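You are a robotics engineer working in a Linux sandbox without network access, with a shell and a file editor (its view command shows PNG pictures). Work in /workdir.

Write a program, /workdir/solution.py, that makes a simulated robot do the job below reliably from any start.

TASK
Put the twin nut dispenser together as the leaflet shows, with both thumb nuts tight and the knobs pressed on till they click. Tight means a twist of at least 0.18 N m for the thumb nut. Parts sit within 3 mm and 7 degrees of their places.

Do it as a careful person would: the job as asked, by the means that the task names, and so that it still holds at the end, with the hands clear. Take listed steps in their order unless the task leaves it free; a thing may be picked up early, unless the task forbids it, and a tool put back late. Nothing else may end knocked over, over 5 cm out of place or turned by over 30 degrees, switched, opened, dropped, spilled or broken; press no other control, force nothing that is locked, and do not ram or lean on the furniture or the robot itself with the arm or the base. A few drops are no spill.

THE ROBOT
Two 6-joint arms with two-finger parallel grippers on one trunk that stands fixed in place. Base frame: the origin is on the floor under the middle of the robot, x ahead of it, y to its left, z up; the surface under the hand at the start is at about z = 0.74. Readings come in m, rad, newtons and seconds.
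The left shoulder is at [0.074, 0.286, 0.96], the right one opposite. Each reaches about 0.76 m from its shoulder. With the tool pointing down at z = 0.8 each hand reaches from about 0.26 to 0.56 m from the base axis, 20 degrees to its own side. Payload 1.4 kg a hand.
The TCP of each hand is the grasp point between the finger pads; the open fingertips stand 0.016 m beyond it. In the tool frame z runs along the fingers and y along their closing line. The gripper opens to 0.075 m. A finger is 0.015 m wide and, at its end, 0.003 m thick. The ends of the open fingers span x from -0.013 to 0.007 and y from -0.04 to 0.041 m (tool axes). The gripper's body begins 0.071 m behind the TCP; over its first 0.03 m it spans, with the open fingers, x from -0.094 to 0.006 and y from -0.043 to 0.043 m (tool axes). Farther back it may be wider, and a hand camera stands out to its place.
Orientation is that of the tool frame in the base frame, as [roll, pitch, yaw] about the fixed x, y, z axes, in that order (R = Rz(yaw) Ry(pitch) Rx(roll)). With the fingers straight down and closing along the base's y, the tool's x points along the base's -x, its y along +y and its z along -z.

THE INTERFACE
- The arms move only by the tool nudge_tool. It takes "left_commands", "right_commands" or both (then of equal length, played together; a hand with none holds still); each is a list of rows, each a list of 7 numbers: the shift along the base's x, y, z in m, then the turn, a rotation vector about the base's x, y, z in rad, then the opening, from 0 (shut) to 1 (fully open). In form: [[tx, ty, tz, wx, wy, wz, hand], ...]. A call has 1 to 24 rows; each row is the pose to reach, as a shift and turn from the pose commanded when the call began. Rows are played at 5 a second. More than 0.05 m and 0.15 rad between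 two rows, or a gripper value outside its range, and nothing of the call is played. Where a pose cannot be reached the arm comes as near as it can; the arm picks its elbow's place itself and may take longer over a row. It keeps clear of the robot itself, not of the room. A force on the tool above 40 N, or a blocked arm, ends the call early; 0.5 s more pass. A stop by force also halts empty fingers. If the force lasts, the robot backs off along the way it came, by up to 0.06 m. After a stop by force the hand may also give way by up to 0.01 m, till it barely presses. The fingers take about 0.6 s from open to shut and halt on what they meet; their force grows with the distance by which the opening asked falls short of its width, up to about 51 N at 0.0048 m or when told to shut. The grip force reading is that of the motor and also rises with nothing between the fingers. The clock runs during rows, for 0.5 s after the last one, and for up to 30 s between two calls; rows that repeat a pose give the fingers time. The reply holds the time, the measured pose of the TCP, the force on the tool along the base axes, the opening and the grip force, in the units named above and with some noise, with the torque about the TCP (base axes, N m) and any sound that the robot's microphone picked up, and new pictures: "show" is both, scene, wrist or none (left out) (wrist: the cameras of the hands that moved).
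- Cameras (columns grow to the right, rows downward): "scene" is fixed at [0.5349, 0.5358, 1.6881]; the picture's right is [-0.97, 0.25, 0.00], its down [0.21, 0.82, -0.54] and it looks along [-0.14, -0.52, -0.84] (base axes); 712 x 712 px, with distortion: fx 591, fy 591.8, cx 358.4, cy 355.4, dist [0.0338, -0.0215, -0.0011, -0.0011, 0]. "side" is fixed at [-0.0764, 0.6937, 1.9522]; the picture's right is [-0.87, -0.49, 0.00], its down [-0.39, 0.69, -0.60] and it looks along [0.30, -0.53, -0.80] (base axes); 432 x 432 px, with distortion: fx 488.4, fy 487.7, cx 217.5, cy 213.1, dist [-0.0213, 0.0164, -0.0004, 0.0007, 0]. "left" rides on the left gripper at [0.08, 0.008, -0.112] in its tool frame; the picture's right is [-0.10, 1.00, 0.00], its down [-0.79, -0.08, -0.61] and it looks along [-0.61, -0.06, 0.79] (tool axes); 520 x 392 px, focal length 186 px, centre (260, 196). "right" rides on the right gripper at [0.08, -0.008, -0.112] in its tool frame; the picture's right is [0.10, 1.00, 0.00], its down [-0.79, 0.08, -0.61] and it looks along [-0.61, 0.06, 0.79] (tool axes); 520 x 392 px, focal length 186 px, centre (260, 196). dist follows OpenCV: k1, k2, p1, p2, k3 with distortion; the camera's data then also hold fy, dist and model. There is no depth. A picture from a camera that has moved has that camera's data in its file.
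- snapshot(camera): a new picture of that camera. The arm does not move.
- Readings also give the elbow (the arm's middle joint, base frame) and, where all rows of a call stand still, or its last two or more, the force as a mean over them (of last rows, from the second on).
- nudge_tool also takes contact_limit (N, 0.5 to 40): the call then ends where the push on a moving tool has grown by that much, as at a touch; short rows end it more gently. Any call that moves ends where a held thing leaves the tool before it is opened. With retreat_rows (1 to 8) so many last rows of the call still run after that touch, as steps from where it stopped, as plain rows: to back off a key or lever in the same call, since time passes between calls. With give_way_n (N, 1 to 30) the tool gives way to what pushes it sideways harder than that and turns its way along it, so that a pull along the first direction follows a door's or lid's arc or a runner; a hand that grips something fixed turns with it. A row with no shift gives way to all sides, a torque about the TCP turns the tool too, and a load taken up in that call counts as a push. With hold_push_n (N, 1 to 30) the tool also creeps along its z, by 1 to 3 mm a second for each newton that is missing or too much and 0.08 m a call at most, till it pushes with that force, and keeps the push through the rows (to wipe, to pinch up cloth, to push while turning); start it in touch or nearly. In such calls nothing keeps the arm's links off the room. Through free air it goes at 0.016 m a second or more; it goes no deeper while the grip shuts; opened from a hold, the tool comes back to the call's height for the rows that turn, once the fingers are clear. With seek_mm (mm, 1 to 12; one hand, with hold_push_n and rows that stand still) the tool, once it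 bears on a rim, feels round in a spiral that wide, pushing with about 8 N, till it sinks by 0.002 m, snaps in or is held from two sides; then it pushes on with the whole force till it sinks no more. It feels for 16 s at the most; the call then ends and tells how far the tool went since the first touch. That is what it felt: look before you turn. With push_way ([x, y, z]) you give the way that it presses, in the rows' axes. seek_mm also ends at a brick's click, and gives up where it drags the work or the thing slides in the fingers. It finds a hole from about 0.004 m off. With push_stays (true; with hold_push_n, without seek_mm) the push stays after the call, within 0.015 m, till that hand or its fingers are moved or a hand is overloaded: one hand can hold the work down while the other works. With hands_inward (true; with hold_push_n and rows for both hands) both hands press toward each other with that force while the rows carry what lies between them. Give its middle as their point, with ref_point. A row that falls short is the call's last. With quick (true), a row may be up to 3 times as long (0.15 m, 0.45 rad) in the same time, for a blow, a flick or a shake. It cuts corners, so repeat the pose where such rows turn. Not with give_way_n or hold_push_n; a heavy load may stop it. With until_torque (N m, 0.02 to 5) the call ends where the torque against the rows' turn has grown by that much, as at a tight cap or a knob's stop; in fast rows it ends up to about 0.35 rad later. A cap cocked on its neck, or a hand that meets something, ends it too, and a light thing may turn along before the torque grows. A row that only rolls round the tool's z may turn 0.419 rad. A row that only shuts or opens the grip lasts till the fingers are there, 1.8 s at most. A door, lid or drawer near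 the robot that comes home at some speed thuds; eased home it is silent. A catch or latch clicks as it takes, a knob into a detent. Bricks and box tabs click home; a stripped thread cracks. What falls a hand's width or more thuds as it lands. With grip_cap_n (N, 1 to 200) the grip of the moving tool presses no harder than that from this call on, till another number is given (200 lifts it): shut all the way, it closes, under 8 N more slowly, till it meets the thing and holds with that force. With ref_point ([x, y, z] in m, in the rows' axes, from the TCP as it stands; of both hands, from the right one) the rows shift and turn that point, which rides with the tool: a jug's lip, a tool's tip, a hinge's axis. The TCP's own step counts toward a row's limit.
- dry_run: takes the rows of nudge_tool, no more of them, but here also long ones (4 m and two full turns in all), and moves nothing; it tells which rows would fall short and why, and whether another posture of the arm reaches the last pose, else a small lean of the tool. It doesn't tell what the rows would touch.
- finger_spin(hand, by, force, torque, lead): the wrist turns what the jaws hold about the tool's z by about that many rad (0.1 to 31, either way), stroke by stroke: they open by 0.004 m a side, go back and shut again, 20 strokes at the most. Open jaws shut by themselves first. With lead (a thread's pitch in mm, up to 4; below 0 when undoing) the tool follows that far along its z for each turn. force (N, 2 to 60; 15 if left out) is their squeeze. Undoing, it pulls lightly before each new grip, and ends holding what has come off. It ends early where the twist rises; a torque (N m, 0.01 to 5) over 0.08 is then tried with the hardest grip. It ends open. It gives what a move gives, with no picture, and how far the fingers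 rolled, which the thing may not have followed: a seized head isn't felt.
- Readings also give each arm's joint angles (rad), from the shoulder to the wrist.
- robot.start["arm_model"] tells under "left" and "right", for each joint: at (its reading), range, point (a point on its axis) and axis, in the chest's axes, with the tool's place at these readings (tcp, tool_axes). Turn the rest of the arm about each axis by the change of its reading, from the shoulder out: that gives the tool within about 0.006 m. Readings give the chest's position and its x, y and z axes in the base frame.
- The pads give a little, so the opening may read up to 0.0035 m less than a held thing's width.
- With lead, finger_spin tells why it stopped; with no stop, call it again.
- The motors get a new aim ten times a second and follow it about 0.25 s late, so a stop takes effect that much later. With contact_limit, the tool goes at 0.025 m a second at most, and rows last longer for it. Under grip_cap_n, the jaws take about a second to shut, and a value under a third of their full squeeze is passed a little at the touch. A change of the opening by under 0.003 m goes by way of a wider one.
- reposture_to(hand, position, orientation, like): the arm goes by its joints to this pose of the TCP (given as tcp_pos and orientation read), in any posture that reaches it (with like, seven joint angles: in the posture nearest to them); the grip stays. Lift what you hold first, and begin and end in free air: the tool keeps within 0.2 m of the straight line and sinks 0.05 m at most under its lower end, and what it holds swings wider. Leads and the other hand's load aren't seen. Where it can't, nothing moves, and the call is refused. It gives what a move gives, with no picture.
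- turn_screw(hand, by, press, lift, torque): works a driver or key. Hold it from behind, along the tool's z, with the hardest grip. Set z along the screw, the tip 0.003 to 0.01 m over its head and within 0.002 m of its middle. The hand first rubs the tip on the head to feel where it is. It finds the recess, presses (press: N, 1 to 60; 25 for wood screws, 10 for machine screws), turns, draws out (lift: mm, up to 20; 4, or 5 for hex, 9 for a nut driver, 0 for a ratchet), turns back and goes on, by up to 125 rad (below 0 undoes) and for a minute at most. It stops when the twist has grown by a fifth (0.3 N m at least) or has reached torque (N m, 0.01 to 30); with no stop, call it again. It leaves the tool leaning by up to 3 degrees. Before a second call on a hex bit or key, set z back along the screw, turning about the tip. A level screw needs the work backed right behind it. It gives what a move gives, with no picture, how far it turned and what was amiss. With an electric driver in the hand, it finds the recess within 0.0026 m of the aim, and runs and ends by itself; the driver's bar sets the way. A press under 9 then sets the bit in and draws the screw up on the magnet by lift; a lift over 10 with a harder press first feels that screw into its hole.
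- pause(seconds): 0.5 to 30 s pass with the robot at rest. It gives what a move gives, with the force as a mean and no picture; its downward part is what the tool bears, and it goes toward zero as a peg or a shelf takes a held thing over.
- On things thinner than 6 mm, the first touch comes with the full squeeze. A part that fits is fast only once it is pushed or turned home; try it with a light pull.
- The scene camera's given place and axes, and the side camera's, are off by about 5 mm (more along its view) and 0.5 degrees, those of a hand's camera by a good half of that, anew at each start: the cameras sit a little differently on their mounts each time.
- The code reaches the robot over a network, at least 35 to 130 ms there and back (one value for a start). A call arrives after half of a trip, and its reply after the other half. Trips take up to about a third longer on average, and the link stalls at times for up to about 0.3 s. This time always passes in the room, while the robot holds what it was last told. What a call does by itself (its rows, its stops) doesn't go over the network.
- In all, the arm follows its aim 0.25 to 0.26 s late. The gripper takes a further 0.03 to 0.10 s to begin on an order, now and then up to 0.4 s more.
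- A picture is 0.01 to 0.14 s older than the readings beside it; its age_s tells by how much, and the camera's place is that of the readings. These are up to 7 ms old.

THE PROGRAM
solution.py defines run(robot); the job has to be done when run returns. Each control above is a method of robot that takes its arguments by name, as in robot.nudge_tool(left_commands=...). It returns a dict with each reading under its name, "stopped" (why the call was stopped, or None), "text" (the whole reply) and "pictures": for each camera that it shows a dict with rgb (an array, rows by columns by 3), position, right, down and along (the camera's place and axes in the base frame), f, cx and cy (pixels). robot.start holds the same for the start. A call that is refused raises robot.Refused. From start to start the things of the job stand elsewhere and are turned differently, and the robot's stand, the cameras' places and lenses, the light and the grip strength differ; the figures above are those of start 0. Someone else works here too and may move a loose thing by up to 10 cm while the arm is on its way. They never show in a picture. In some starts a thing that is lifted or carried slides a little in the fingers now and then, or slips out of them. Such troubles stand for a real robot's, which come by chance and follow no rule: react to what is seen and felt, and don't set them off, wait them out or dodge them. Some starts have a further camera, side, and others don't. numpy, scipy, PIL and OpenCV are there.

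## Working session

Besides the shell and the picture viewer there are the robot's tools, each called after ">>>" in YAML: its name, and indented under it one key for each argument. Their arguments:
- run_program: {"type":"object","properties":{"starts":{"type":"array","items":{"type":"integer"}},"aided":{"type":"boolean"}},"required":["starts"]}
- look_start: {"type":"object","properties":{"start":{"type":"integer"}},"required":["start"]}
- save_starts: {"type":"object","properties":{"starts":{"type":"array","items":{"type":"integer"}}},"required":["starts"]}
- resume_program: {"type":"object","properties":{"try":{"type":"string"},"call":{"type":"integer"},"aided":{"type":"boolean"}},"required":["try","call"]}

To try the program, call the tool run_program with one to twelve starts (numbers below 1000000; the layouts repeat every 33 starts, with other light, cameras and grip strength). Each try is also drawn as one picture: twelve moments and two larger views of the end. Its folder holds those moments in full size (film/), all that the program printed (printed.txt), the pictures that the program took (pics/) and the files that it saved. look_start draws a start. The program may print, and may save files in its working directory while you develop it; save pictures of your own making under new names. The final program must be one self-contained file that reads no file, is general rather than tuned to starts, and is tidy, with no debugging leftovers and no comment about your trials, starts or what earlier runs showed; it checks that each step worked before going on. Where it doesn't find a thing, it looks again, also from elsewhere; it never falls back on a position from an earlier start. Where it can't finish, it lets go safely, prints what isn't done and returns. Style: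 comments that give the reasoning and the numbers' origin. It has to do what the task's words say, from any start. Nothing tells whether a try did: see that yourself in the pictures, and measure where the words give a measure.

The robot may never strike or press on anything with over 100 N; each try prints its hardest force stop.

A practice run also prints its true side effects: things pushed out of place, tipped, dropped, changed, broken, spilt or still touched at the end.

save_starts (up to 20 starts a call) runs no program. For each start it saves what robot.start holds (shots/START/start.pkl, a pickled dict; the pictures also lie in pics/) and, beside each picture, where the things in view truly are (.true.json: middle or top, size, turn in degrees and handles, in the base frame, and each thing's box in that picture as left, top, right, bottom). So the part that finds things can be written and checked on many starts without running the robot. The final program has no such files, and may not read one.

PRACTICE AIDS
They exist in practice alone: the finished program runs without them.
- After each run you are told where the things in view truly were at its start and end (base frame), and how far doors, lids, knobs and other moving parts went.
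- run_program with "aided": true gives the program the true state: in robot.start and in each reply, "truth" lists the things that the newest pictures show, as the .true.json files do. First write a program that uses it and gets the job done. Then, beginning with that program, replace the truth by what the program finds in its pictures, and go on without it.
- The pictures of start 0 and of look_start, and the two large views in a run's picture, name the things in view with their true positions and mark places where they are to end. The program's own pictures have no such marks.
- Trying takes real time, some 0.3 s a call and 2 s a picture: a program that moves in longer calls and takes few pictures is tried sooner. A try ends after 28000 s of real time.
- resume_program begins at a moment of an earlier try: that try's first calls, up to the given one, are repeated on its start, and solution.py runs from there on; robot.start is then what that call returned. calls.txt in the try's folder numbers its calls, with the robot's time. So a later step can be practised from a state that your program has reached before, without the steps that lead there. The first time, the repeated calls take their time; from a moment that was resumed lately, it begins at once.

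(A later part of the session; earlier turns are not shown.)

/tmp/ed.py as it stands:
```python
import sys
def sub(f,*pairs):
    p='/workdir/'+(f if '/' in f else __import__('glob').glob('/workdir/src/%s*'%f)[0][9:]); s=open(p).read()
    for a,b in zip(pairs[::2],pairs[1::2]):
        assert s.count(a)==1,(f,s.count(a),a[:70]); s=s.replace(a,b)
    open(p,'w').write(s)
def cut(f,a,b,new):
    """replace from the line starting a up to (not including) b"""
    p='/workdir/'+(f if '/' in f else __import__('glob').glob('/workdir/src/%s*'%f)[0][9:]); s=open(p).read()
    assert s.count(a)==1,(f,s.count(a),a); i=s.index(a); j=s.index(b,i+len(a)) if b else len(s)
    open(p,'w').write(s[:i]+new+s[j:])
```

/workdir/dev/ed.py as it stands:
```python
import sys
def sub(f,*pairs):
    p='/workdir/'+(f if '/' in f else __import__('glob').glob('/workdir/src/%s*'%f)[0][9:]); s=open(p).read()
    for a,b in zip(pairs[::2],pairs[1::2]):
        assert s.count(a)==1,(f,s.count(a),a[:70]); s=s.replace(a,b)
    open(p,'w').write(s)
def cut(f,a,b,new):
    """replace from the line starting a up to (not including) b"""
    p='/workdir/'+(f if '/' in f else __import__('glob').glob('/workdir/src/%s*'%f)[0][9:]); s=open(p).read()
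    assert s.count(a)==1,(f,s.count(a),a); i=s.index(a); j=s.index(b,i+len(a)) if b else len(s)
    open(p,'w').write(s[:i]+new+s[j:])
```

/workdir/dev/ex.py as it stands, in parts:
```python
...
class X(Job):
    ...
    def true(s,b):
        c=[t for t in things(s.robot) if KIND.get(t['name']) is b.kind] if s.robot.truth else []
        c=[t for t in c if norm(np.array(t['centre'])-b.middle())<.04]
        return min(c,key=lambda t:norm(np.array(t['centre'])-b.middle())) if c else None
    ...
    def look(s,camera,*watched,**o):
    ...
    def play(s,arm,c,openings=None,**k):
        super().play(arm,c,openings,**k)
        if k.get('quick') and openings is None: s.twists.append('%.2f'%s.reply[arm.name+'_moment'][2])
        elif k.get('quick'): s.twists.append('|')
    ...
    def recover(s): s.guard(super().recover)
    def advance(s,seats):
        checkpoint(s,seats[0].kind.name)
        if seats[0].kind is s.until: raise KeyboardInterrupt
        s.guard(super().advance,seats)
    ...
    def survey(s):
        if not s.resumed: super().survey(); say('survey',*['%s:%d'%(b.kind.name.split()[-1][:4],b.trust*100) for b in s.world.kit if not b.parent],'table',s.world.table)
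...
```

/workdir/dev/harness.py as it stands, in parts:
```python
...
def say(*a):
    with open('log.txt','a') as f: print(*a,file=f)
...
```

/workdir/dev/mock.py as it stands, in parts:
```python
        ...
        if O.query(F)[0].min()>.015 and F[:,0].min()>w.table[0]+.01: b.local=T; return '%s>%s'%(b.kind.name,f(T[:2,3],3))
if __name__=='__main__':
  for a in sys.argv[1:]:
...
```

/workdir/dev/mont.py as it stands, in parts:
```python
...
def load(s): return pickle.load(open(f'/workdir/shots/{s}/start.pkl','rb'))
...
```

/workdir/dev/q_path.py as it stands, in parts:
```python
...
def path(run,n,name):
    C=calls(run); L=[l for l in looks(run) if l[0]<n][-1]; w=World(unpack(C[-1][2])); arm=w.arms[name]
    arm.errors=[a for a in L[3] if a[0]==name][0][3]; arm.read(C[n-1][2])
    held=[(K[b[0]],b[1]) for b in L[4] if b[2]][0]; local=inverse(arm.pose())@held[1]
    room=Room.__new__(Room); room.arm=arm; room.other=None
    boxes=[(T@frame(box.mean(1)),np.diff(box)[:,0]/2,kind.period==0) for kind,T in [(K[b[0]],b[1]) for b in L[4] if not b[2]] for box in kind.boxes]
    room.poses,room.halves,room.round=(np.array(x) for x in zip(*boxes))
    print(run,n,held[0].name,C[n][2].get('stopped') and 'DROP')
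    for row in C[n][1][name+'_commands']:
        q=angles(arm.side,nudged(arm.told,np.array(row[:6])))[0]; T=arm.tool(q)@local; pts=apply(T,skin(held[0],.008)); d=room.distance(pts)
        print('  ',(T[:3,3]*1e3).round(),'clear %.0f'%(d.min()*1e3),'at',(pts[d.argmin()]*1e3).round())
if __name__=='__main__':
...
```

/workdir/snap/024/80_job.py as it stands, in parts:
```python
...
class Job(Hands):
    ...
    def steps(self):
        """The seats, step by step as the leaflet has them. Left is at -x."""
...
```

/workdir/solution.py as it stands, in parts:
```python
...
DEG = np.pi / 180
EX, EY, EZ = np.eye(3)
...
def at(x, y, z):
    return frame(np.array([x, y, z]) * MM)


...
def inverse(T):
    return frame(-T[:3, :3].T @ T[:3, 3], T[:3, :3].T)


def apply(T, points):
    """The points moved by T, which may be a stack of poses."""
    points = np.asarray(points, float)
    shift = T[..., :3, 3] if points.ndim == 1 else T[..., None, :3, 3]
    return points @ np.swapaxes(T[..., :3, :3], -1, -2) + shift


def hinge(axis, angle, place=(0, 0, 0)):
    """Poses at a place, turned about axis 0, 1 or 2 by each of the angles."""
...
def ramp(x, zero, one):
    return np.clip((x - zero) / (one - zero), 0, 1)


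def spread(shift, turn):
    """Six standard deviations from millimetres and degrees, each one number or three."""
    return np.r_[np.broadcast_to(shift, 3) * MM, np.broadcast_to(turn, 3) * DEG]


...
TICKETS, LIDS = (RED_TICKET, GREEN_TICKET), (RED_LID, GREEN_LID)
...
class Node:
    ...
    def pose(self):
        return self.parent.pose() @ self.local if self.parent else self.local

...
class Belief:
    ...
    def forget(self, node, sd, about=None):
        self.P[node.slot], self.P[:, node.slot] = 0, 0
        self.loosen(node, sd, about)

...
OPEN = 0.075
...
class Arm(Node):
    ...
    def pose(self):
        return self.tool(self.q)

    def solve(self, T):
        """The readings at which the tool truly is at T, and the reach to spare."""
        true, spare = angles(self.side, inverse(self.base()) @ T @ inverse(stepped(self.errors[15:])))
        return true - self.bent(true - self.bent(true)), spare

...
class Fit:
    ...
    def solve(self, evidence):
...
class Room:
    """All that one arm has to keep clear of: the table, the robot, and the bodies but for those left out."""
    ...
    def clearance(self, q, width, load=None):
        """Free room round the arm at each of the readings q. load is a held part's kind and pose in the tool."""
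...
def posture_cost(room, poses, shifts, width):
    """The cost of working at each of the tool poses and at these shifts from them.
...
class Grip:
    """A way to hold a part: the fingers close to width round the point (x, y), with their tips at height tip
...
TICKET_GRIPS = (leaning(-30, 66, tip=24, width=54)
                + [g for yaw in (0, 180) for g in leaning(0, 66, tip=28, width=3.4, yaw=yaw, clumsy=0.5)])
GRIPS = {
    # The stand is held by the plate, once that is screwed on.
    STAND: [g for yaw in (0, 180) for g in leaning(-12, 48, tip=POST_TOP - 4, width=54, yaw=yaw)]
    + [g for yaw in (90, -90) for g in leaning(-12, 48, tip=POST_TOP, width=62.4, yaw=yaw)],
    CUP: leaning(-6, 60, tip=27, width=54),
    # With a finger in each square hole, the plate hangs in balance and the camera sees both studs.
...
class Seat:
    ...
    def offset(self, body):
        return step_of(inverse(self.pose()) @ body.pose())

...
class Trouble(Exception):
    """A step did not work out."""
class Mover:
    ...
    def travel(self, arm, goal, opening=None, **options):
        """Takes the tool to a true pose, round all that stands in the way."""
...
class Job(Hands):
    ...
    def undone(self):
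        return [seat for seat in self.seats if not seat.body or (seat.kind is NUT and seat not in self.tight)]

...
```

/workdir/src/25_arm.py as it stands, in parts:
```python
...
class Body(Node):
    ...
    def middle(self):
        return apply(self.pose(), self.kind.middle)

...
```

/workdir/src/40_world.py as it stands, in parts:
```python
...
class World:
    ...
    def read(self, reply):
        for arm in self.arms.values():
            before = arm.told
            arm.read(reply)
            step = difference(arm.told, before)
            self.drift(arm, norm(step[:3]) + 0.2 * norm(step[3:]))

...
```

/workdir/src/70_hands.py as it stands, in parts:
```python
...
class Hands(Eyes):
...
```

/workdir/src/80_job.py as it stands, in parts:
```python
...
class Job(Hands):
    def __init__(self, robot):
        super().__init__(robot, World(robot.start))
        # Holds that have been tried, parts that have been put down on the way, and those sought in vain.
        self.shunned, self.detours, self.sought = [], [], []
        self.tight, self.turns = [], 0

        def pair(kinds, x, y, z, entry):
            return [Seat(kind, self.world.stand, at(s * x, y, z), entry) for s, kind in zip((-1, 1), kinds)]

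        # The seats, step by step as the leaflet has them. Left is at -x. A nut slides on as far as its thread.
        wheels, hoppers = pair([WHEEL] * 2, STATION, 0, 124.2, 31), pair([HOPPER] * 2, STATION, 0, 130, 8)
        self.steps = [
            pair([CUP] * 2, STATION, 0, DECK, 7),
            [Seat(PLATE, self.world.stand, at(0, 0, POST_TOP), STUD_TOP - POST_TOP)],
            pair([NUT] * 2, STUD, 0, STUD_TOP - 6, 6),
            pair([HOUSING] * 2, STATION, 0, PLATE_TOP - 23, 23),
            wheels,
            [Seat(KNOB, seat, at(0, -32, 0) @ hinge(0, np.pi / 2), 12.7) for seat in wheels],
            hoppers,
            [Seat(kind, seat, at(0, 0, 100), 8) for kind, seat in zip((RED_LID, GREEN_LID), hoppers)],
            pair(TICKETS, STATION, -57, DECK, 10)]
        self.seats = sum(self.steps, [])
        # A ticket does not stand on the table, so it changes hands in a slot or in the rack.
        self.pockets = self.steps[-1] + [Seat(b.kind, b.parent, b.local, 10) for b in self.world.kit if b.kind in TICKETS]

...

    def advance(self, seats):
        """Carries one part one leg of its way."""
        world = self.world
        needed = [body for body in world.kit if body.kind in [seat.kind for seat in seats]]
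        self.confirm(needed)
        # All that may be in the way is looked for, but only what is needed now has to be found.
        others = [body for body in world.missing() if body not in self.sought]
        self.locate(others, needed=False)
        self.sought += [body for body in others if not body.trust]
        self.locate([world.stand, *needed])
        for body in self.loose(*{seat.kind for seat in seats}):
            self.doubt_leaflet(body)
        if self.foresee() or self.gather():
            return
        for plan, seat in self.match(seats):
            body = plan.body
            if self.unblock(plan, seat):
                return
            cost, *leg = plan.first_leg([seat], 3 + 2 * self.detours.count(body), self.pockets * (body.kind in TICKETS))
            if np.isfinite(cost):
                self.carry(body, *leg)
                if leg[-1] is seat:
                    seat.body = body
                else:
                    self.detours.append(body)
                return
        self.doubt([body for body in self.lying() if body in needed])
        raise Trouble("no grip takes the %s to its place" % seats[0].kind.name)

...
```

```bash
cd /workdir/dev; python3 - <<'E'
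from ed import sub
sub('70','''    def leave(self, arm, seat):''','''    def lean(self, arm, body, seat):
        """How far a ticket leans in its slot. From where the hand has let go, the camera faces it too squarely to tell,
        so it looks from where a shift of the ticket's top shows the most."""
        poses = np.array([seat.pose() @ hinge(2, swing * DEG) @ Grip(tip, 0, tilt, y=-back).T for tip in (50, 90, 130)
                          for swing in range(-45, 46, 15) for tilt in (0, 15, 30, 45) for back in (50, 90, 130)])
        sight = apply(inverse(seat.pose() @ at(0, 0, 42)) @ poses, self.world.cameras[arm.name].local[:3, 3])
        room, blur = Room(self.world, arm), (sight ** 2).sum(1) / np.hypot(sight[:, 0], sight[:, 2])
        costs = posture_cost(room, poses, [0 * EZ], OPEN) + 10 * blur
        costs += 5 * ramp(room.clearance(arm.solve(poses)[0], OPEN), 0.025, 0.005)
        self.travel(arm, poses[costs.argmin()], show="wrist")
        body.local = seat.local
        self.world.belief.forget(body, spread((1.2, 0.5, 0.3), (7, 0.5, 1)), seat.pose() @ at(0, 0, 5))
        self.look(arm.name, body)
        return abs(seat.offset(body)[3])

    def leave(self, arm, seat):''')
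sub('70','''            raise Trouble("the %s sits askew" % body.kind.name)
''','''            raise Trouble("the %s sits askew" % body.kind.name)
        # The slot lets a ticket tip by 9 degrees, which is more than is allowed.
        if seat.kind in TICKETS and self.lean(arm, body, seat) > 5 * DEG:
            raise Trouble("the %s leans in its slot" % body.kind.name)
''')
E
cat > tk.py <<'E'
from ex import *
for k in TICKETS: GRIPS[k]=[g for g in TICKET_GRIPS if g.width>.01 and 42<=g.tilt<=60]
class T(X):
    count=0; mode=0
    def let_go(s,arm,opening):
        if not(arm.held and arm.target): return super().let_go(arm,opening)
        s.count+=1; s.mode=m=(s.count//2+s.count)%3 if False else s.count%3
        if m==0: return super().let_go(arm,opening)
        arm.held=None; arm.load=np.zeros(6); rest=arm.q+arm.sag
        if m==1:
            s.play(arm,[rest]*3,0); s.play(arm,[rest]*3,0,grip_cap_n=1); s.play(arm,[rest],opening)
        else:
            c=arm.command.copy(); s.play(arm,[c]*3,0,grip_cap_n=1); s.play(arm,[c],opening)
    def lean(s,arm,body,seat):
        t0=s.true(body); r=super().lean(arm,body,seat); t=s.true(body); o=seat.offset(body)*U
        line='LEAN m%d %s true %s/%s est %.1f y %.1f'%(s.mode,arm.grip.tilt,t0 and t0['tilt'],t and t['tilt'],o[3],o[1]); say(line); s.out.append('m%d:%s(%.0f)'%(s.mode,t and t['tilt'],o[3]))
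        return r
    def foresee(s): return False
    def gather(s): return False
    def assemble(s):
        s.out=[]; s.survey(); s.steps=s.steps[-1:]; s.seats=s.steps[0]
        for k in range(22):
            if s.count>=N: break
            try:
                s.recover()
                if not s.undone():
                    for seat in s.seats: seat.body=None
                    s.shunned.clear()
                s.advance(s.undone())
            except Trouble: pass
        print(*s.out)
N=12
E
cd ..; mkdir -p snap/046; cp src/*.py snap/046/; printf "import sys, os; os.environ['SRC']='/workdir/snap/046'; sys.path.insert(0,'/workdir/dev')\nfrom tk import *\ndef run(robot): main(robot,T)\n" > solution.py; cd dev; timeout 100 python3 mock.py 044_341:350 2>&1 | cut -c1-400
```

```text
044_341:350 DONE 17 t 102 calls 56 cpu 7  [] lid.l36 lid.r54 tic.r48 tic.r48
```

>>> run_program:
  starts: [401,405,406,407,409,410]
  aided: true

```text
start 401: the program ran to its end; ended at 88 s after 72 calls; force stops 0; side effects: none; picture: runs/046_start401/film.png
truly, at the start (base frame, m): dispenser stand middle [0.484, -0.001, 0.795], turned -94.0 degrees; bridge plate middle [0.357, -0.022, 0.745], turned -91.0 degrees; catch cup middle [0.456, 0.341, 0.761], turned -114.0 degrees; wheel housing middle [0.571, 0.192, 0.771], turned 122.0 degrees; paddle wheel middle [0.475, 0.241, 0.758], turned -95.0 degrees; hopper middle [0.301, 0.169, 0.794], turned 89.0 degrees; red hopper lid middle [0.481, 0.48, 0.754], turned 98.0 degrees; red price ticket middle [0.69, -0.351, 0.769], turned -76.0 degrees; catch cup middle [0.365, -0.2, 0.761], turned -90.0 degrees; wheel housing middle [0.377, -0.277, 0.771], turned -73.0 degrees; paddle wheel middle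 [0.466, -0.218, 0.758], turned -81.0 degrees; hopper middle [0.49, -0.368, 0.794], turned 1.0 degrees; green hopper lid middle [0.377, -0.406, 0.754], turned 59.0 degrees; green price ticket middle [0.669, -0.268, 0.769], turned -76.0 degrees; thumb nut middle [0.608, 0.033, 0.748], turned -29.0 degrees; wheel knob middle [0.392, 0.465, 0.749], turned 138.0 degrees
truly, at the end (base frame, m): dispenser stand middle [0.484, -0.001, 0.795], turned -94.0 degrees; bridge plate middle [0.357, -0.022, 0.745], turned -91.0 degrees; catch cup middle [0.456, 0.341, 0.761], turned -114.0 degrees; wheel housing middle [0.571, 0.192, 0.771], turned 122.0 degrees; paddle wheel middle [0.475, 0.241, 0.758], turned -95.0 degrees; hopper middle [0.301, 0.169, 0.794], turned 89.0 degrees; red hopper lid middle [0.481, 0.48, 0.754], turned 98.0 degrees; red price ticket middle [0.689, -0.351, 0.769], turned -75.0 degrees; catch cup middle [0.365, -0.2, 0.761], turned -90.0 degrees; wheel housing middle [0.377, -0.277, 0.771], turned -73.0 degrees; paddle wheel middle [0.466, -0.218, 0.758], turned -81.0 degrees; hopper middle [0.49, -0.368, 0.794], turned 1.0 degrees; green hopper lid middle [0.377, -0.406, 0.754], turned 59.0 degrees; green price ticket middle [0.435, -0.046, 0.777], turned -93.0 degrees; thumb nut middle [0.608, 0.033, 0.748], turned -29.0 degrees; wheel knob middle [0.392, 0.465, 0.749], turned 138.0 degrees
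m1:0(-1)
DONE | placed 1 | t 69 wall 267 cpu 35 MB 258 | ['31 no grip takes the red ticket to its place', '33 no grip takes the red ticket to its place', '35 no grip takes the red ticket to its place', '37 no grip takes the red ticket to its place', '39 no grip takes the red ticket to its place', '41 no grip takes the red ticket to its place', '43 no grip takes the red ticket to its place', '45 no grip takes the red ticket to its place', '47 no grip takes the red ticket to its place', '49 no grip takes the red ticket to its place', '51 no grip takes the red ticket to its place', '53 no grip takes the red ticket to its place', '55 no grip takes the red ticket to its place', '57 no grip takes the red ticket to its place', '59 no grip takes the red ticket to its place', '61 no grip takes the red ticket to its place', '63 no grip takes the red ticket to its place', '65 no grip takes the red ticket to its place', '67 no grip takes the red ticket to its place', '69 no grip takes the red ticket to its place', '71 no grip takes the red ticket to its place']

start 405: the program ran to its end; ended at 136 s after 91 calls; force stops 0; side effects: none; picture: runs/046_start405/film.png
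truly, at the start (base frame, m): dispenser stand middle [0.465, 0.039, 0.795], turned -85.0 degrees; bridge plate middle [0.311, 0.102, 0.745], turned -81.0 degrees; catch cup middle [0.446, 0.387, 0.761], turned 88.0 degrees; wheel housing middle [0.575, 0.447, 0.771], turned 12.0 degrees; paddle wheel middle [0.345, 0.347, 0.758], turned -92.0 degrees; hopper middle [0.539, 0.302, 0.794], turned 120.0 degrees; red hopper lid middle [0.393, 0.515, 0.754], turned -6.0 degrees; red price ticket middle [0.629, -0.316, 0.769], turned -69.0 degrees; catch cup middle [0.258, -0.22, 0.761], turned 164.0 degrees; wheel housing middle [0.34, -0.358, 0.771], turned -140.0 degrees; paddle wheel middle [0.42, -0.255, 0.758], turned -96.0 degrees; hopper middle [0.518, -0.428, 0.794], turned -55.0 degrees; green hopper lid middle [0.311, -0.112, 0.754], turned -70.0 degrees; green price ticket middle [0.598, -0.236, 0.769], turned -69.0 degrees; thumb nut middle [0.266, 0.345, 0.748], turned -47.0 degrees; wheel knob middle [0.451, 0.279, 0.749], turned 30.0 degrees
truly, at the end (base frame, m): dispenser stand middle [0.465, 0.039, 0.795], turned -85.0 degrees; bridge plate middle [0.311, 0.102, 0.745], turned -81.0 degrees; catch cup middle [0.446, 0.387, 0.761], turned 88.0 degrees; wheel housing middle [0.575, 0.447, 0.771], turned 12.0 degrees; paddle wheel middle [0.345, 0.347, 0.758], turned -92.0 degrees; hopper middle [0.539, 0.302, 0.794], turned 120.0 degrees; red hopper lid middle [0.393, 0.515, 0.754], turned -6.0 degrees; red price ticket middle [0.629, -0.316, 0.769], turned -68.0 degrees; catch cup middle [0.258, -0.22, 0.761], turned 164.0 degrees; wheel housing middle [0.34, -0.358, 0.771], turned -140.0 degrees; paddle wheel middle [0.42, -0.255, 0.758],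 turned -96.0 degrees; hopper middle [0.518, -0.428, 0.794], turned -55.0 degrees; green hopper lid middle [0.311, -0.112, 0.754], turned -70.0 degrees; green price ticket middle [0.424, -0.013, 0.777], turned -85.0 degrees; thumb nut middle [0.266, 0.345, 0.748], turned -47.0 degrees; wheel knob middle [0.451, 0.279, 0.749], turned 30.0 degrees
m1:9(7) m2:0(-2)
DONE | placed 1 | t 118 wall 347 cpu 39 MB 266 | ['29 the green ticket leans in its slot', '52 no grip takes the red ticket to its place', '54 no grip takes the red ticket to its place', '56 no grip takes the red ticket to its place', '58 no grip takes the red ticket to its place', '60 no grip takes the red ticket to its place', '62 no grip takes the red ticket to its place', '64 no grip takes the red ticket to its place', '66 no grip takes the red ticket to its place', '68 no grip takes the red ticket to its place', '70 no grip takes the red ticket to its place', '72 no grip takes the red ticket to its place', '74 no grip takes the red ticket to its place', '76 no grip takes the red ticket to its place', '78 no grip takes the red ticket to its place', '80 no grip takes the red ticket to its place', '82 no grip takes the red ticket to its place', '84 no grip takes the red ticket to its place', '86 no grip takes the red ticket to its place', '88 no grip takes the red ticket to its place', '90 no grip takes the red ticket to its place']

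start 406: the program ran to its end; ended at 409 s after 222 calls; force stops 0; side effects: none; picture: runs/046_start406/film.png
truly, at the start (base frame, m): dispenser stand middle [0.487, -0.041, 0.795], turned -89.0 degrees; bridge plate middle [0.343, 0.017, 0.745], turned -99.0 degrees; catch cup middle [0.634, 0.336, 0.761], turned 101.0 degrees; wheel housing middle [0.363, 0.295, 0.771], turned -165.0 degrees; paddle wheel middle [0.509, 0.193, 0.758], turned -74.0 degrees; hopper middle [0.585, 0.449, 0.794], turned -34.0 degrees; red hopper lid middle [0.618, 0.223, 0.754], turned 8.0 degrees; red price ticket middle [0.634, -0.398, 0.769], turned -82.0 degrees; catch cup middle [0.412, -0.39, 0.761], turned -151.0 degrees; wheel housing middle [0.539, -0.248, 0.771], turned -148.0 degrees; paddle wheel middle [0.337, -0.244, 0.758], turned -105.0 degrees; hopper middle [0.504, -0.543, 0.794], turned -82.0 degrees; green hopper lid middle [0.401, -0.494, 0.754], turned 138.0 degrees; green price ticket middle [0.622, -0.313, 0.769], turned -82.0 degrees; thumb nut middle [0.288, 0.348, 0.748], turned 67.0 degrees; wheel knob middle [0.586, 0.08, 0.749], turned 29.0 degrees
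truly, at the end (base frame, m): dispenser stand middle [0.487, -0.041, 0.795], turned -89.0 degrees; bridge plate middle [0.343, 0.017, 0.745], turned -99.0 degrees; catch cup middle [0.634, 0.336, 0.761], turned 101.0 degrees; wheel housing middle [0.363, 0.295, 0.771], turned -165.0 degrees; paddle wheel middle [0.509, 0.193, 0.758], turned -74.0 degrees; hopper middle [0.585, 0.449, 0.794], turned -34.0 degrees; red hopper lid middle [0.618, 0.223, 0.754], turned 8.0 degrees; red price ticket middle [0.44, 0.007, 0.777], turned -88.0 degrees; catch cup middle [0.412, -0.39, 0.761], turned -151.0 degrees; wheel housing middle [0.539, -0.248, 0.771], turned -148.0 degrees; paddle wheel middle [0.337, -0.244, 0.758], turned -105.0 degrees; hopper middle [0.504, -0.543, 0.794], turned -82.0 degrees; green hopper lid middle [0.401, -0.494, 0.754], turned 138.0 degrees; green price ticket middle [0.442, -0.089, 0.777], turned -88.0 degrees; thumb nut middle [0.288, 0.348, 0.748], turned 67.0 degrees; wheel knob middle [0.586, 0.08, 0.749], turned 29.0 degrees
m1:0(-1) m2:0(-1) m0:0(-2) m1:0(-1) m2:0(-2) m0:0(-1) m1:0(-2) m2:3(-5) m0:0(-1) m1:0(-2) m2:0(-2) m0:0(-2)
DONE | placed 2 | t 409 wall 699 cpu 65 MB 267 | []

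start 407: the program ran to its end; ended at 96 s after 73 calls; force stops 0; side effects: none; picture: runs/046_start407/film.png
truly, at the start (base frame, m): dispenser stand middle [0.501, 0.061, 0.795], turned -94.0 degrees; bridge plate middle [0.353, 0.011, 0.745], turned 93.0 degrees; catch cup middle [0.54, 0.282, 0.761], turned -50.0 degrees; wheel housing middle [0.326, 0.336, 0.771], turned 11.0 degrees; paddle wheel middle [0.444, 0.411, 0.758], turned -91.0 degrees; hopper middle [0.551, 0.599, 0.794], turned -44.0 degrees; red hopper lid middle [0.332, 0.522, 0.754], turned -72.0 degrees; red price ticket middle [0.6, -0.215, 0.769], turned -73.0 degrees; catch cup middle [0.377, -0.38, 0.761], turned 77.0 degrees; wheel housing middle [0.643, -0.397, 0.771], turned -43.0 degrees; paddle wheel middle [0.436, -0.177, 0.758], turned -61.0 degrees; hopper middle [0.479, -0.313, 0.794], turned -69.0 degrees; green hopper lid middle [0.705, -0.26, 0.754], turned 144.0 degrees; green price ticket middle [0.574, -0.133, 0.769], turned -73.0 degrees; thumb nut middle [0.575, 0.504, 0.748], turned -26.0 degrees; wheel knob middle [0.537, 0.38, 0.749], turned 109.0 degrees
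truly, at the end (base frame, m): dispenser stand middle [0.501, 0.061, 0.795], turned -94.0 degrees; bridge plate middle [0.353, 0.011, 0.745], turned 93.0 degrees; catch cup middle [0.54, 0.282, 0.761], turned -50.0 degrees; wheel housing middle [0.326, 0.336, 0.771], turned 11.0 degrees; paddle wheel middle [0.444, 0.411, 0.758], turned -91.0 degrees; hopper middle [0.551, 0.599, 0.794], turned -44.0 degrees; red hopper lid middle [0.332, 0.522, 0.754], turned -72.0 degrees; red price ticket middle [0.6, -0.215, 0.769], turned -72.0 degrees; catch cup middle [0.377, -0.38, 0.761], turned 77.0 degrees; wheel housing middle [0.643, -0.397, 0.771], turned -43.0 degrees; paddle wheel middle [0.436, -0.177, 0.758], turned -61.0 degrees; hopper middle [0.479, -0.313, 0.794], turned -69.0 degrees; green hopper lid middle [0.705, -0.26, 0.754], turned 144.0 degrees; green price ticket middle [0.452, 0.017, 0.777], turned -94.0 degrees; thumb nut middle [0.575, 0.504, 0.748], turned -26.0 degrees; wheel knob middle [0.537, 0.38, 0.749], turned 109.0 degrees
m1:0(-1)
DONE | placed 1 | t 80 wall 274 cpu 34 MB 255 | ['32 no grip takes the red ticket to its place', '34 no grip takes the red ticket to its place', '36 no grip takes the red ticket to its place', '38 no grip takes the red ticket to its place', '40 no grip takes the red ticket to its place', '42 no grip takes the red ticket to its place', '44 no grip takes the red ticket to its place', '46 no grip takes the red ticket to its place', '48 no grip takes the red ticket to its place', '50 no grip takes the red ticket to its place', '52 no grip takes the red ticket to its place', '54 no grip takes the red ticket to its place', '56 no grip takes the red ticket to its place', '58 no grip takes the red ticket to its place', '60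 no grip takes the red ticket to its place', '62 no grip takes the red ticket to its place', '64 no grip takes the red ticket to its place', '66 no grip takes the red ticket to its place', '68 no grip takes the red ticket to its place', '70 no grip takes the red ticket to its place', '72 no grip takes the red ticket to its place']

start 409: the program ran to its end; ended at 402 s after 222 calls; force stops 0; side effects: none; picture: runs/046_start409/film.png
truly, at the start (base frame, m): dispenser stand middle [0.495, 0.1, 0.795], turned -90.0 degrees; bridge plate middle [0.357, -0.01, 0.745], turned 106.0 degrees; catch cup middle [0.664, 0.444, 0.761], turned -12.0 degrees; wheel housing middle [0.371, 0.31, 0.771], turned 152.0 degrees; paddle wheel middle [0.537, 0.351, 0.758], turned -107.0 degrees; hopper middle [0.506, 0.583, 0.794], turned -91.0 degrees; red hopper lid middle [0.325, 0.465, 0.754], turned -104.0 degrees; red price ticket middle [0.594, -0.236, 0.769], turned -89.0 degrees; catch cup middle [0.398, -0.198, 0.761], turned -111.0 degrees; wheel housing middle [0.388, -0.282, 0.771], turned -104.0 degrees; paddle wheel middle [0.503, -0.123, 0.758], turned -92.0 degrees; hopper middle [0.448, -0.404, 0.794], turned 143.0 degrees; green hopper lid middle [0.682, -0.34, 0.754], turned -46.0 degrees; green price ticket middle [0.592, -0.15, 0.769], turned -89.0 degrees; thumb nut middle [0.311, 0.159, 0.748], turned -177.0 degrees; wheel knob middle [0.419, 0.462, 0.749], turned -42.0 degrees
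truly, at the end (base frame, m): dispenser stand middle [0.495, 0.1, 0.795], turned -90.0 degrees; bridge plate middle [0.357, -0.01, 0.745], turned 106.0 degrees; catch cup middle [0.664, 0.444, 0.761], turned -12.0 degrees; wheel housing middle [0.371, 0.31, 0.771], turned 152.0 degrees; paddle wheel middle [0.537, 0.351, 0.758], turned -107.0 degrees; hopper middle [0.506, 0.583, 0.794], turned -91.0 degrees; red hopper lid middle [0.325, 0.465, 0.754], turned -104.0 degrees; red price ticket middle [0.45, 0.148, 0.777], turned -91.0 degrees; catch cup middle [0.398, -0.198, 0.761], turned -111.0 degrees; wheel housing middle [0.388, -0.282, 0.771], turned -104.0 degrees; paddle wheel middle [0.503, -0.123, 0.758], turned -92.0 degrees; hopper middle [0.448, -0.404, 0.794], turned 143.0 degrees; green hopper lid middle [0.682, -0.34, 0.754], turned -46.0 degrees; green price ticket middle [0.449, 0.052, 0.777], turned -90.0 degrees; thumb nut middle [0.311, 0.159, 0.748], turned -177.0 degrees; wheel knob middle [0.419, 0.462, 0.749], turned -42.0 degrees
m1:0(-1) m2:9(-9) m0:0(-2) m1:4(2) m2:4(3) m0:0(-2) m1:0(-2) m2:4(3) m0:0(-2) m1:0(-1) m2:0(-2) m0:0(-2)
DONE | placed 1 | t 402 wall 691 cpu 61 MB 251 | ['48 the green ticket leans in its slot']

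start 410: the program ran to its end; ended at 86 s after 73 calls; force stops 0; side effects: none; picture: runs/046_start410/film.png
truly, at the start (base frame, m): dispenser stand middle [0.491, -0.091, 0.795], turned -90.0 degrees; bridge plate middle [0.341, -0.041, 0.745], turned -82.0 degrees; catch cup middle [0.364, 0.27, 0.761], turned 21.0 degrees; wheel housing middle [0.522, 0.145, 0.771], turned 111.0 degrees; paddle wheel middle [0.497, 0.263, 0.758], turned -96.0 degrees; hopper middle [0.717, 0.287, 0.794], turned 122.0 degrees; red hopper lid middle [0.519, 0.446, 0.754], turned -135.0 degrees; red price ticket middle [0.583, -0.44, 0.769], turned -88.0 degrees; catch cup middle [0.361, -0.261, 0.761], turned -23.0 degrees; wheel housing middle [0.396, -0.568, 0.771], turned -107.0 degrees; paddle wheel middle [0.489, -0.304, 0.758], turned -68.0 degrees; hopper middle [0.488, -0.473, 0.794], turned 14.0 degrees; green hopper lid middle [0.332, -0.396, 0.754], turned 50.0 degrees; green price ticket middle [0.579, -0.354, 0.769], turned -88.0 degrees; thumb nut middle [0.418, 0.183, 0.748], turned 18.0 degrees; wheel knob middle [0.382, 0.132, 0.749], turned -165.0 degrees
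truly, at the end (base frame, m): dispenser stand middle [0.491, -0.091, 0.795], turned -90.0 degrees; bridge plate middle [0.341, -0.041, 0.745], turned -82.0 degrees; catch cup middle [0.364, 0.27, 0.761], turned 21.0 degrees; wheel housing middle [0.522, 0.145, 0.771], turned 111.0 degrees; paddle wheel middle [0.497, 0.263, 0.758], turned -96.0 degrees; hopper middle [0.717, 0.287, 0.794], turned 122.0 degrees; red hopper lid middle [0.519, 0.446, 0.754], turned -135.0 degrees; red price ticket middle [0.583, -0.44, 0.769], turned -88.0 degrees; catch cup middle [0.361, -0.261, 0.761], turned -23.0 degrees; wheel housing middle [0.396, -0.568, 0.771], turned -107.0 degrees; paddle wheel middle [0.489, -0.304, 0.758], turned -68.0 degrees; hopper middle [0.488, -0.473, 0.794], turned 14.0 degrees; green hopper lid middle [0.332, -0.396, 0.754], turned 50.0 degrees; green price ticket middle [0.446, -0.138, 0.777], turned -90.0 degrees; thumb nut middle [0.418, 0.183, 0.748], turned 18.0 degrees; wheel knob middle [0.382, 0.132, 0.749], turned -165.0 degrees
m1:0(-1)
DONE | placed 1 | t 70 wall 269 cpu 34 MB 268 | ['32 no grip takes the red ticket to its place', '34 no grip takes the red ticket to its place', '36 no grip takes the red ticket to its place', '38 no grip takes the red ticket to its place', '40 no grip takes the red ticket to its place', '42 no grip takes the red ticket to its place', '44 no grip takes the red ticket to its place', '46 no grip takes the red ticket to its place', '48 no grip takes the red ticket to its place', '50 no grip takes the red ticket to its place', '52 no grip takes the red ticket to its place', '54 no grip takes the red ticket to its place', '56 no grip takes the red ticket to its place', '58 no grip takes the red ticket to its place',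 '60 no grip takes the red ticket to its place', '62 no grip takes the red ticket to its place', '64 no grip takes the red ticket to its place', '66 no grip takes the red ticket to its place', '68 no grip takes the red ticket to its place', '70 no grip takes the red ticket to its place', '72 no grip takes the red ticket to its place']
```

```bash
cd /workdir/dev; cat > t_end.py <<'E'
import glob,re,numpy as np
from collections import defaultdict
np.set_printoptions(suppress=True,precision=1,linewidth=200)
D=defaultdict(list)
for f in sorted(glob.glob('/workdir/runs/0[34]?_*/log.txt')):
    t=open(f).read()
    if '\nDONE' not in t or '/046' in f: continue
    for m in re.finditer(r'  end (.*?) \[(\S+) (\S+) (\S+)\] yaw (\S+) tilt (\S+)',t):
        v=list(map(float,m.groups()[1:])); n=m[1].replace('red ','').replace('green ','')
        D[n].append([abs(v[0]),v[1],v[2],(v[3]+90)%180-90,v[4]])
for n,R in D.items():
    R=np.array(R); print(n,len(R))
    for k,l in enumerate(('x','y','z','yaw','tilt')):
        if np.ptp(R[:,k])>0: print('   ',l,np.percentile(R[:,k],[0,3,10,25,50,75,90,97,100]))
E
python3 t_end.py; sed -n '/^def housing_solids/,/^def hopper_solids/p' ../src/20_parts.py; python3 -c "
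import json;d=json.load(open('/workdir/start0/pics/000_scene.json'));print(list(d)[:20])"; ls /workdir/start0/pics /workdir/shots/0 2>/dev/null | head -30
```

```text
dispenser stand 52
bridge plate 52
    x [0.  0.  0.1 0.3 0.6 1.  1.2 1.3 1.4]
    y [-1.6 -1.6 -0.8 -0.6 -0.6  0.4  0.4  0.5  1. ]
    yaw [-1. -1.  0.  0.  0.  0.  0.  1.  1.]
catch cup 104
    x [45.8 46.1 46.6 47.2 48.  48.6 49.  49.5 49.8]
    y [-2.8 -1.9 -1.4 -0.6  0.2  1.1  1.4  1.9  2.2]
    yaw [-90.  -85.6 -64.5 -31.2  -3.5  34.2  62.7  77.9  89. ]
wheel housing 104
    x [46.5 46.8 47.  47.6 48.1 48.8 49.  49.4 49.6]
    y [-2.4 -1.6 -1.1 -0.6 -0.1  0.4  0.9  1.2  1.6]
    yaw [-1.  -1.  -1.  -0.2  0.   1.   1.   1.9  2. ]
paddle wheel 102
    x [45.8 46.8 47.  47.8 48.  48.9 49.2 49.5 50.1]
    y [-10.7 -10.4  -9.6  -9.1  -8.4  -7.3  -6.6  -5.9  -5.6]
    yaw [-2. -2. -1. -1.  0.  1.  1.  2.  2.]
hopper 104
    x [ 46.   46.4  47.   47.6  48.2  49.   49.8  50.2 435.6]
    y [-241.5   -2.1   -1.4   -0.6    0.3    0.7    1.3    1.7    6.3]
    z [ 28. 184. 184. 184. 184. 184. 184. 184. 184.]
    yaw [-70.   -1.9  -1.   -1.    0.    1.    1.    1.9   3. ]
    tilt [  0.   0.   0.   0.   0.   0.   0.   0. 157.]
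hopper lid 104
    x [ 46.   46.3  47.   47.5  48.   48.9  49.9  50.6 705.1]
    y [-212.4   -1.8   -1.3   -0.6    0.1    0.8    1.4    1.7    2.6]
    z [ 14. 244. 244. 244. 244. 244. 244. 244. 244.]
    yaw [-2.  -1.  -1.  -1.   0.   1.   1.   2.9 28. ]
    tilt [  0.   0.   0.   0.   0.   0.   0.   0. 168.]
price ticket 104
    x [46.6 46.7 47.1 47.5 48.  48.2 48.9 49.2 49.4]
    y [-60.6 -60.  -59.3 -57.6 -57.  -56.6 -56.2 -55.4 -54.1]
    yaw [-1. -1. -1.  0.  0.  0.  0.  1.  1.]
    tilt [0. 0. 0. 0. 0. 4. 9. 9. 9.]
thumb nut 54
    x [117.3 117.4 117.5 117.7 118.  118.2 118.5 118.6 118.8]
    y [-1.7 -1.3 -0.9 -0.5  0.2  0.5  0.9  1.1  1.3]
    yaw [-86.  -80.  -74.  -48.8   5.5  52.8  68.2  83.   85. ]
wheel knob 52
    x [46.1 46.3 46.7 47.5 48.2 49.  49.6 50.6 51. ]
    y [-42.6 -41.8 -41.6 -40.8 -40.4 -39.1 -38.3 -37.8 -37.2]
    yaw [-2. -2. -2. -1.  0.  1.  1.  1.  1.]
def housing_solids():
    yield stack(BLACK, [(27, 27, 0), (31.8, 31.8, 2), (31.8, 31.8, 23), (57.8, 47.8, 23), (57.8, 47.8, 36)])
    yield block(VAGUE, -25, 25, -20, 20, 36, 37)
    # The notched walls, section by section; their top is chamfered on the outside.
    top = [(-28.9, 61.4), (-27.4, 63.3), (-7.7, 63.3), (-6.6, 61.4), (-4.31, 57.2), (-4.3, 45.8)]
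    sections = [np.array([(x, 19.9, 36), (x, 23.9, 36), (x, 23.9, min(z - 0.01, 61.4)), (x, 22.4 if z > 62 else 23.9, z),
                          (x, 19.9, z)]) for x, z in top + [(-x, z) for x, z in top[::-1]]]
    side = [rectangle(w, 39.8, z, 24.9 + w / 2) for w, z in ((4, 36), (4, 61.4), (2.5, 63.3))]
    for T in hinge(2, [0, np.pi]):
        yield placed(loft(BLACK, *sections), T)
        yield placed(loft(BLACK, *side), T)


def wheel_solids():
    """The wheel's origin is on its shaft, in the middle of the vanes."""
    solids = [lathe(WHITE, [(2.8, -44.7), (4.1, -43.2), (4.1, -18.2)], n=16),
              lathe(WHITE, [(4.1, 18.2), (4.1, 27.2)], n=16), lathe(BLUE, [(7.8, -18.2), (7.8, 18.2)], n=16)]
    solids += [placed(block(BLUE, -19.8, 19.8, -1.3, 1.3, -18.2, 18.2), turned(k * 60 * DEG * EZ)) for k in range(3)]
    return [placed(solid, ALONG_Y) for solid in solids]


def hopper_solids():
['position', 'right', 'down', 'along', 'f', 'cx', 'cy', 'fy', 'dist', 'model', 'age_s']
/workdir/shots/0:
pics
start.pkl

/workdir/start0/pics:
000_left.json
000_left.png
000_right.json
000_right.png
000_scene.json
000_scene.png
000_side.json
000_side.png
```

View /workdir/start0/pics/000_scene.png

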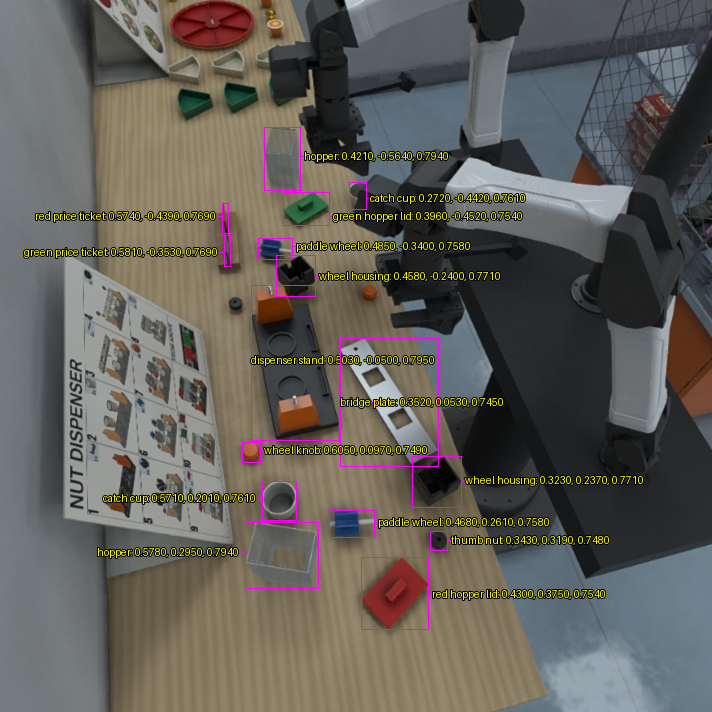

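```bash
cd /workdir/dev; python3 - <<'E'
from ed import sub
sub('70','''        # The slot lets a ticket tip by 9 degrees, which is more than is allowed.
        if seat.kind in TICKETS and self.lean(arm, body, seat) > 5 * DEG:
            raise Trouble("the %s leans in its slot" % body.kind.name)
''','')
sub('70','''        body.local = seat.local
        self.world.belief.forget(body, spread((1.2, 0.5, 0.3), (7, 0.5, 1)), seat.pose() @ at(0, 0, 5))
        self.look(arm.name, body)
        return abs(seat.offset(body)[3])
''','''        body.local, body.home = seat.local, None
        self.world.belief.forget(body, spread((1.2, 0.5, 0.3), (7, 0.5, 1)), seat.pose() @ at(0, 0, 5))
        self.look(arm.name, body)
        # The fit of an upright ticket leans back by 1.6 degrees.
        return abs(seat.offset(body)[3] + 1.6 * DEG)
''')
sub('80','''        # Holds that have been tried, parts that have been put down on the way, and those sought in vain.
        self.shunned, self.detours, self.sought = [], [], []
''','''        # Holds that have been tried, parts that have been put down on the way or sought in vain, tickets that have tipped.
        self.shunned, self.detours, self.sought, self.tipped = [], [], [], []
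''')
sub('80','''                if leg[-1] is seat:
                    seat.body = body
''','''                if leg[-1] is seat:
                    self.check_upright(leg[0], body, seat)
                    seat.body = body
''')
sub('80','''    def advance(self, seats):''','''    def check_upright(self, arm, body, seat):
        """Its slot lets a ticket tip by 9 degrees, and from 4.5 on it may slide that far. So such a ticket is put in
        anew; after two goes, the task's 7 degrees will do."""
        if body.kind in TICKETS and self.lean(arm, body, seat) > (4.5 if self.tipped.count(body) < 2 else 7) * DEG:
            self.tipped.append(body)
            raise Trouble("the %s leans in its slot" % body.kind.name)

    def advance(self, seats):''')
E
grep -n "tipped" harness.py; echo "Job.tipped=[]" >> harness.py
cat > t_m.py <<'E'
from mock import *
import mock
old=Hands.lean
def lean(s,arm,body,seat):
    r=old(s,arm,body,seat); c=apply(inverse(seat.pose()@at(0,0,42)),s.world.cameras[arm.name].pose()[:3,3])
    px=186*.0058*np.hypot(c[0],c[2])/(c@c); l=apply(inverse(s.world.cameras[arm.name].pose()),body.middle())
    print('   cam',(c*1e3).round(),'px %.1f'%px,'at',(l[:2]/l[2]*186).round(),'clear %.0f'%(1e3*Room(s.world,arm).clearance(arm.q[None],arm.width)[0]),flush=True)
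    return 9*DEG if not s.tipped.count(body) else r
Hands.lean=lean
exec(open('mock.py').read().split("__main__':")[1].replace('\n    ','\n'))
E
tail -22 mock.py; for r in 260 322 330 332 335 336 337 339 342 348 349; do echo -n "044_$r:$(grep -m1 '== .* ticket' ../runs/044_start$r/log.txt | awk '{print $5}') "; done
```

```text
    return ' '.join(out)
World.review=lambda *a:False
def perturb(j,seed):
    """Someone moves one loose part by up to 10 cm, onto a free place of the table."""
    rng=np.random.default_rng(seed); w=j.world; B=[b for b in j.lying()]
    while 1:
        b=B[rng.integers(len(B))]; a=rng.uniform(0,6.28); T=shifted(b.pose(),rng.uniform(.05,.1)*np.array([np.cos(a),np.sin(a),0]))
        F=footprint(b.kind,T); O=KDTree(np.vstack([footprint(x.kind,x.pose()) for x in w.bodies if x is not b]))
        if O.query(F)[0].min()>.015 and F[:,0].min()>w.table[0]+.01: b.local=T; return '%s>%s'%(b.kind.name,f(T[:2,3],3))
if __name__=='__main__':
  for a in sys.argv[1:]:
    d='/tmp/m'+a.replace(':','_'); os.makedirs(d,exist_ok=True); os.chdir(d); open('log.txt','w'); note=''
    if ':' in a:
        run,n=a.split(':'); r=Mock(0); j=M(r); vars(j).update(ckpt(run,int(n))); j.resumed=True
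        for x in j.world.arms.values(): x.command=x.q.copy(); x.sag*=0; x.band=BAND.copy(); x.squeeze=10
    else:
        st=int(a.split('+')[0]); j0=setup(st); r=Mock(st); j=M(r); vars(j).update({k:v for k,v in vars(j0).items() if k!='robot'})
        if '+' in a: note=perturb(j,int(a.split('+')[1])*100+st)
    r.bind(j); j.troubles=[]; t0=time.time()
    try: j.assemble(); j.finish(); msg='DONE'
    except Trouble as t: msg='FAILED '+str(t)
    print(a,msg,sum(s.body is not None for s in j.seats),'t %.0f calls %d cpu %.0f'%(r.t,r.n,time.time()-t0),note,sorted(set(j.troubles))[:5],brief(),flush=True)
044_260:389 044_322:522 044_330:380 044_332:431 044_335:399 044_336:455 044_337:368 044_339:388 044_342:568 044_348:450 044_349:457 
```

```bash
cd /workdir/dev; sed -i 's/^Job.tipped=\[\]//' harness.py; python3 - <<'E'
s=open('t_m.py').read()
s=s.replace("""exec(open('mock.py').read().split("__main__':")[1].replace('\\n    ','\\n'))""","""exec('if 1:'+open('mock.py').read().split("__main__':")[1])""")
open('t_m.py','w').write(s)
E
(timeout 170 python3 t_m.py 044_260:389 044_330:380 044_332:431 044_335:399 044_336:455 2>&1 | grep -v Setback | cut -c1-260 > /tmp/ma.txt) & timeout 170 python3 t_m.py 044_337:368 044_339:388 044_342:568 044_348:450 044_349:457 2>&1 | grep -v Setback | cut -c1-260 > /tmp/mb.txt; wait; cat /tmp/ma.txt /tmp/mb.txt
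```

```text
   cam [-163. -151.   83.] px 3.5 at [ 4. -9.] clear 28
   cam [-165. -150.   84.] px 3.5 at [ 1. -9.] clear 28
   cam [ 131. -147.  126.] px 3.6 at [  -6. -102.] clear 24
   cam [ 131. -145.  127.] px 3.6 at [  -6. -105.] clear 24
044_260:389 DONE 17 t 107 calls 61 cpu 12  ['15 the red ticket leans in its slot', '45 the green ticket leans in its slot'] tic.l48 tic.l54 tic.l48 tic.l48
   cam [ 168. -162.   40.] px 3.3 at [ -6. -24.] clear 31
   cam [-141. -132.  127.] px 3.8 at [  -3. -107.] clear 24
   cam [ 138. -130.  123.] px 3.9 at [   3. -109.] clear 26
   cam [-168. -158.   48.] px 3.4 at [  3. -31.] clear 32
044_330:380 DONE 17 t 109 calls 62 cpu 7  ['16 the red ticket leans in its slot', '46 the green ticket leans in its slot'] tic.r48 tic.l48 tic.r48 tic.l48
   cam [ 170. -161.   45.] px 3.3 at [ -4. -29.] clear 31
   cam [-142. -135.  129.] px 3.8 at [  -2. -109.] clear 25
   cam [ 141. -131.  127.] px 3.9 at [   4. -110.] clear 24
   cam [-172. -163.   48.] px 3.3 at [  4. -30.] clear 30
044_332:431 DONE 17 t 120 calls 69 cpu 8  ['17 the red ticket leans in its slot', '51 the green ticket leans in its slot'] tic.r48 tic.l48 tic.r48 tic.l48
   cam [ 173. -163.   44.] px 3.3 at [ -5. -26.] clear 31
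   cam [-134. -126.  122.] px 4.0 at [  -3. -109.] clear 23
   cam [ 143. -133.  126.] px 3.8 at [   3. -106.] clear 24
   cam [-162. -153.   43.] px 3.5 at [  3. -30.] clear 31
044_335:399 DONE 17 t 117 calls 67 cpu 9  ['17 the red ticket leans in its slot', '50 the green ticket leans in its slot'] tic.r48 tic.l48 tic.r48 tic.l48
   cam [-142. -135.  128.] px 3.8 at [  -1. -108.] clear 23
   cam [-142. -132.  129.] px 3.8 at [  -3. -111.] clear 24
   cam [ 138. -127.  125.] px 4.0 at [   5. -113.] clear 27
   cam [ 134. -142.  129.] px 3.7 at [  -2. -111.] clear 25
044_336:455 DONE 17 t 136 calls 80 cpu 7  ['30 the red ticket leans in its slot', '64 the green ticket leans in its slot'] tic.r48 tic.l48 tic.l54 tic.r48 tic.l48
   cam [ 139. -127.  125.] px 3.9 at [   5. -109.] clear 22
   cam [ 101. -159.  125.] px 3.4 at [   5. -109.] clear 31
   cam [ 102. -159.  127.] px 3.4 at [   6. -109.] clear 31
   cam [ 138. -130.  126.] px 3.9 at [   3. -110.] clear 25
044_337:368 DONE 17 t 98 calls 57 cpu 9  ['14 the green ticket leans in its slot', '28 the red ticket leans in its slot'] tic.r60 tic.r48 tic.r48 tic.r48
   cam [ 164. -154.   44.] px 3.5 at [ -3. -32.] clear 30
   cam [-167. -150.   80.] px 3.5 at [ 3. -6.] clear 28
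   cam [ 139. -130.  119.] px 3.9 at [   0. -100.] clear 22
   cam [-173. -155.   45.] px 3.4 at [ -1. -30.] clear 30
044_339:388 DONE 17 t 112 calls 60 cpu 8  ['15 the red ticket leans in its slot', '45 the green ticket leans in its slot'] tic.r48 tic.l48 tic.r48 tic.l48
   cam [ 172. -160.   47.] px 3.3 at [ -5. -29.] clear 30
   cam [-141. -130.  123.] px 3.9 at [  -3. -107.] clear 25
   cam [ 141. -133.  126.] px 3.8 at [   0. -106.] clear 22
   cam [-170. -159.   43.] px 3.4 at [  5. -27.] clear 32
044_342:568 DONE 17 t 109 calls 63 cpu 6  ['14 the red ticket leans in its slot', '47 the green ticket leans in its slot'] tic.r48 tic.l48 tic.r48 tic.l48
   cam [ 146. -137.  129.] px 3.7 at [   1. -105.] clear 24
   cam [ 145. -135.  129.] px 3.7 at [   1. -107.] clear 24
   cam [ 174. -164.   49.] px 3.3 at [ -4. -30.] clear 32
   cam [ 174. -167.   47.] px 3.2 at [ -7. -27.] clear 33
044_348:450 DONE 17 t 94 calls 59 cpu 6  ['16 the green ticket leans in its slot', '45 the red ticket leans in its slot'] tic.r48 tic.r54 tic.r48 tic.r54
   cam [-160. -150.   84.] px 3.5 at [  5. -11.] clear 26
   cam [ 131. -140.  123.] px 3.7 at [  -4. -106.] clear 21
   cam [ 134. -140.  128.] px 3.7 at [   0. -107.] clear 26
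   cam [-162. -153.   82.] px 3.5 at [ 5. -8.] clear 29
044_349:457 DONE 17 t 102 calls 64 cpu 8  ['19 the red ticket leans in its slot', '36 the green ticket leans in its slot'] tic.l60 tic.l48 tic.l54 tic.l48
```

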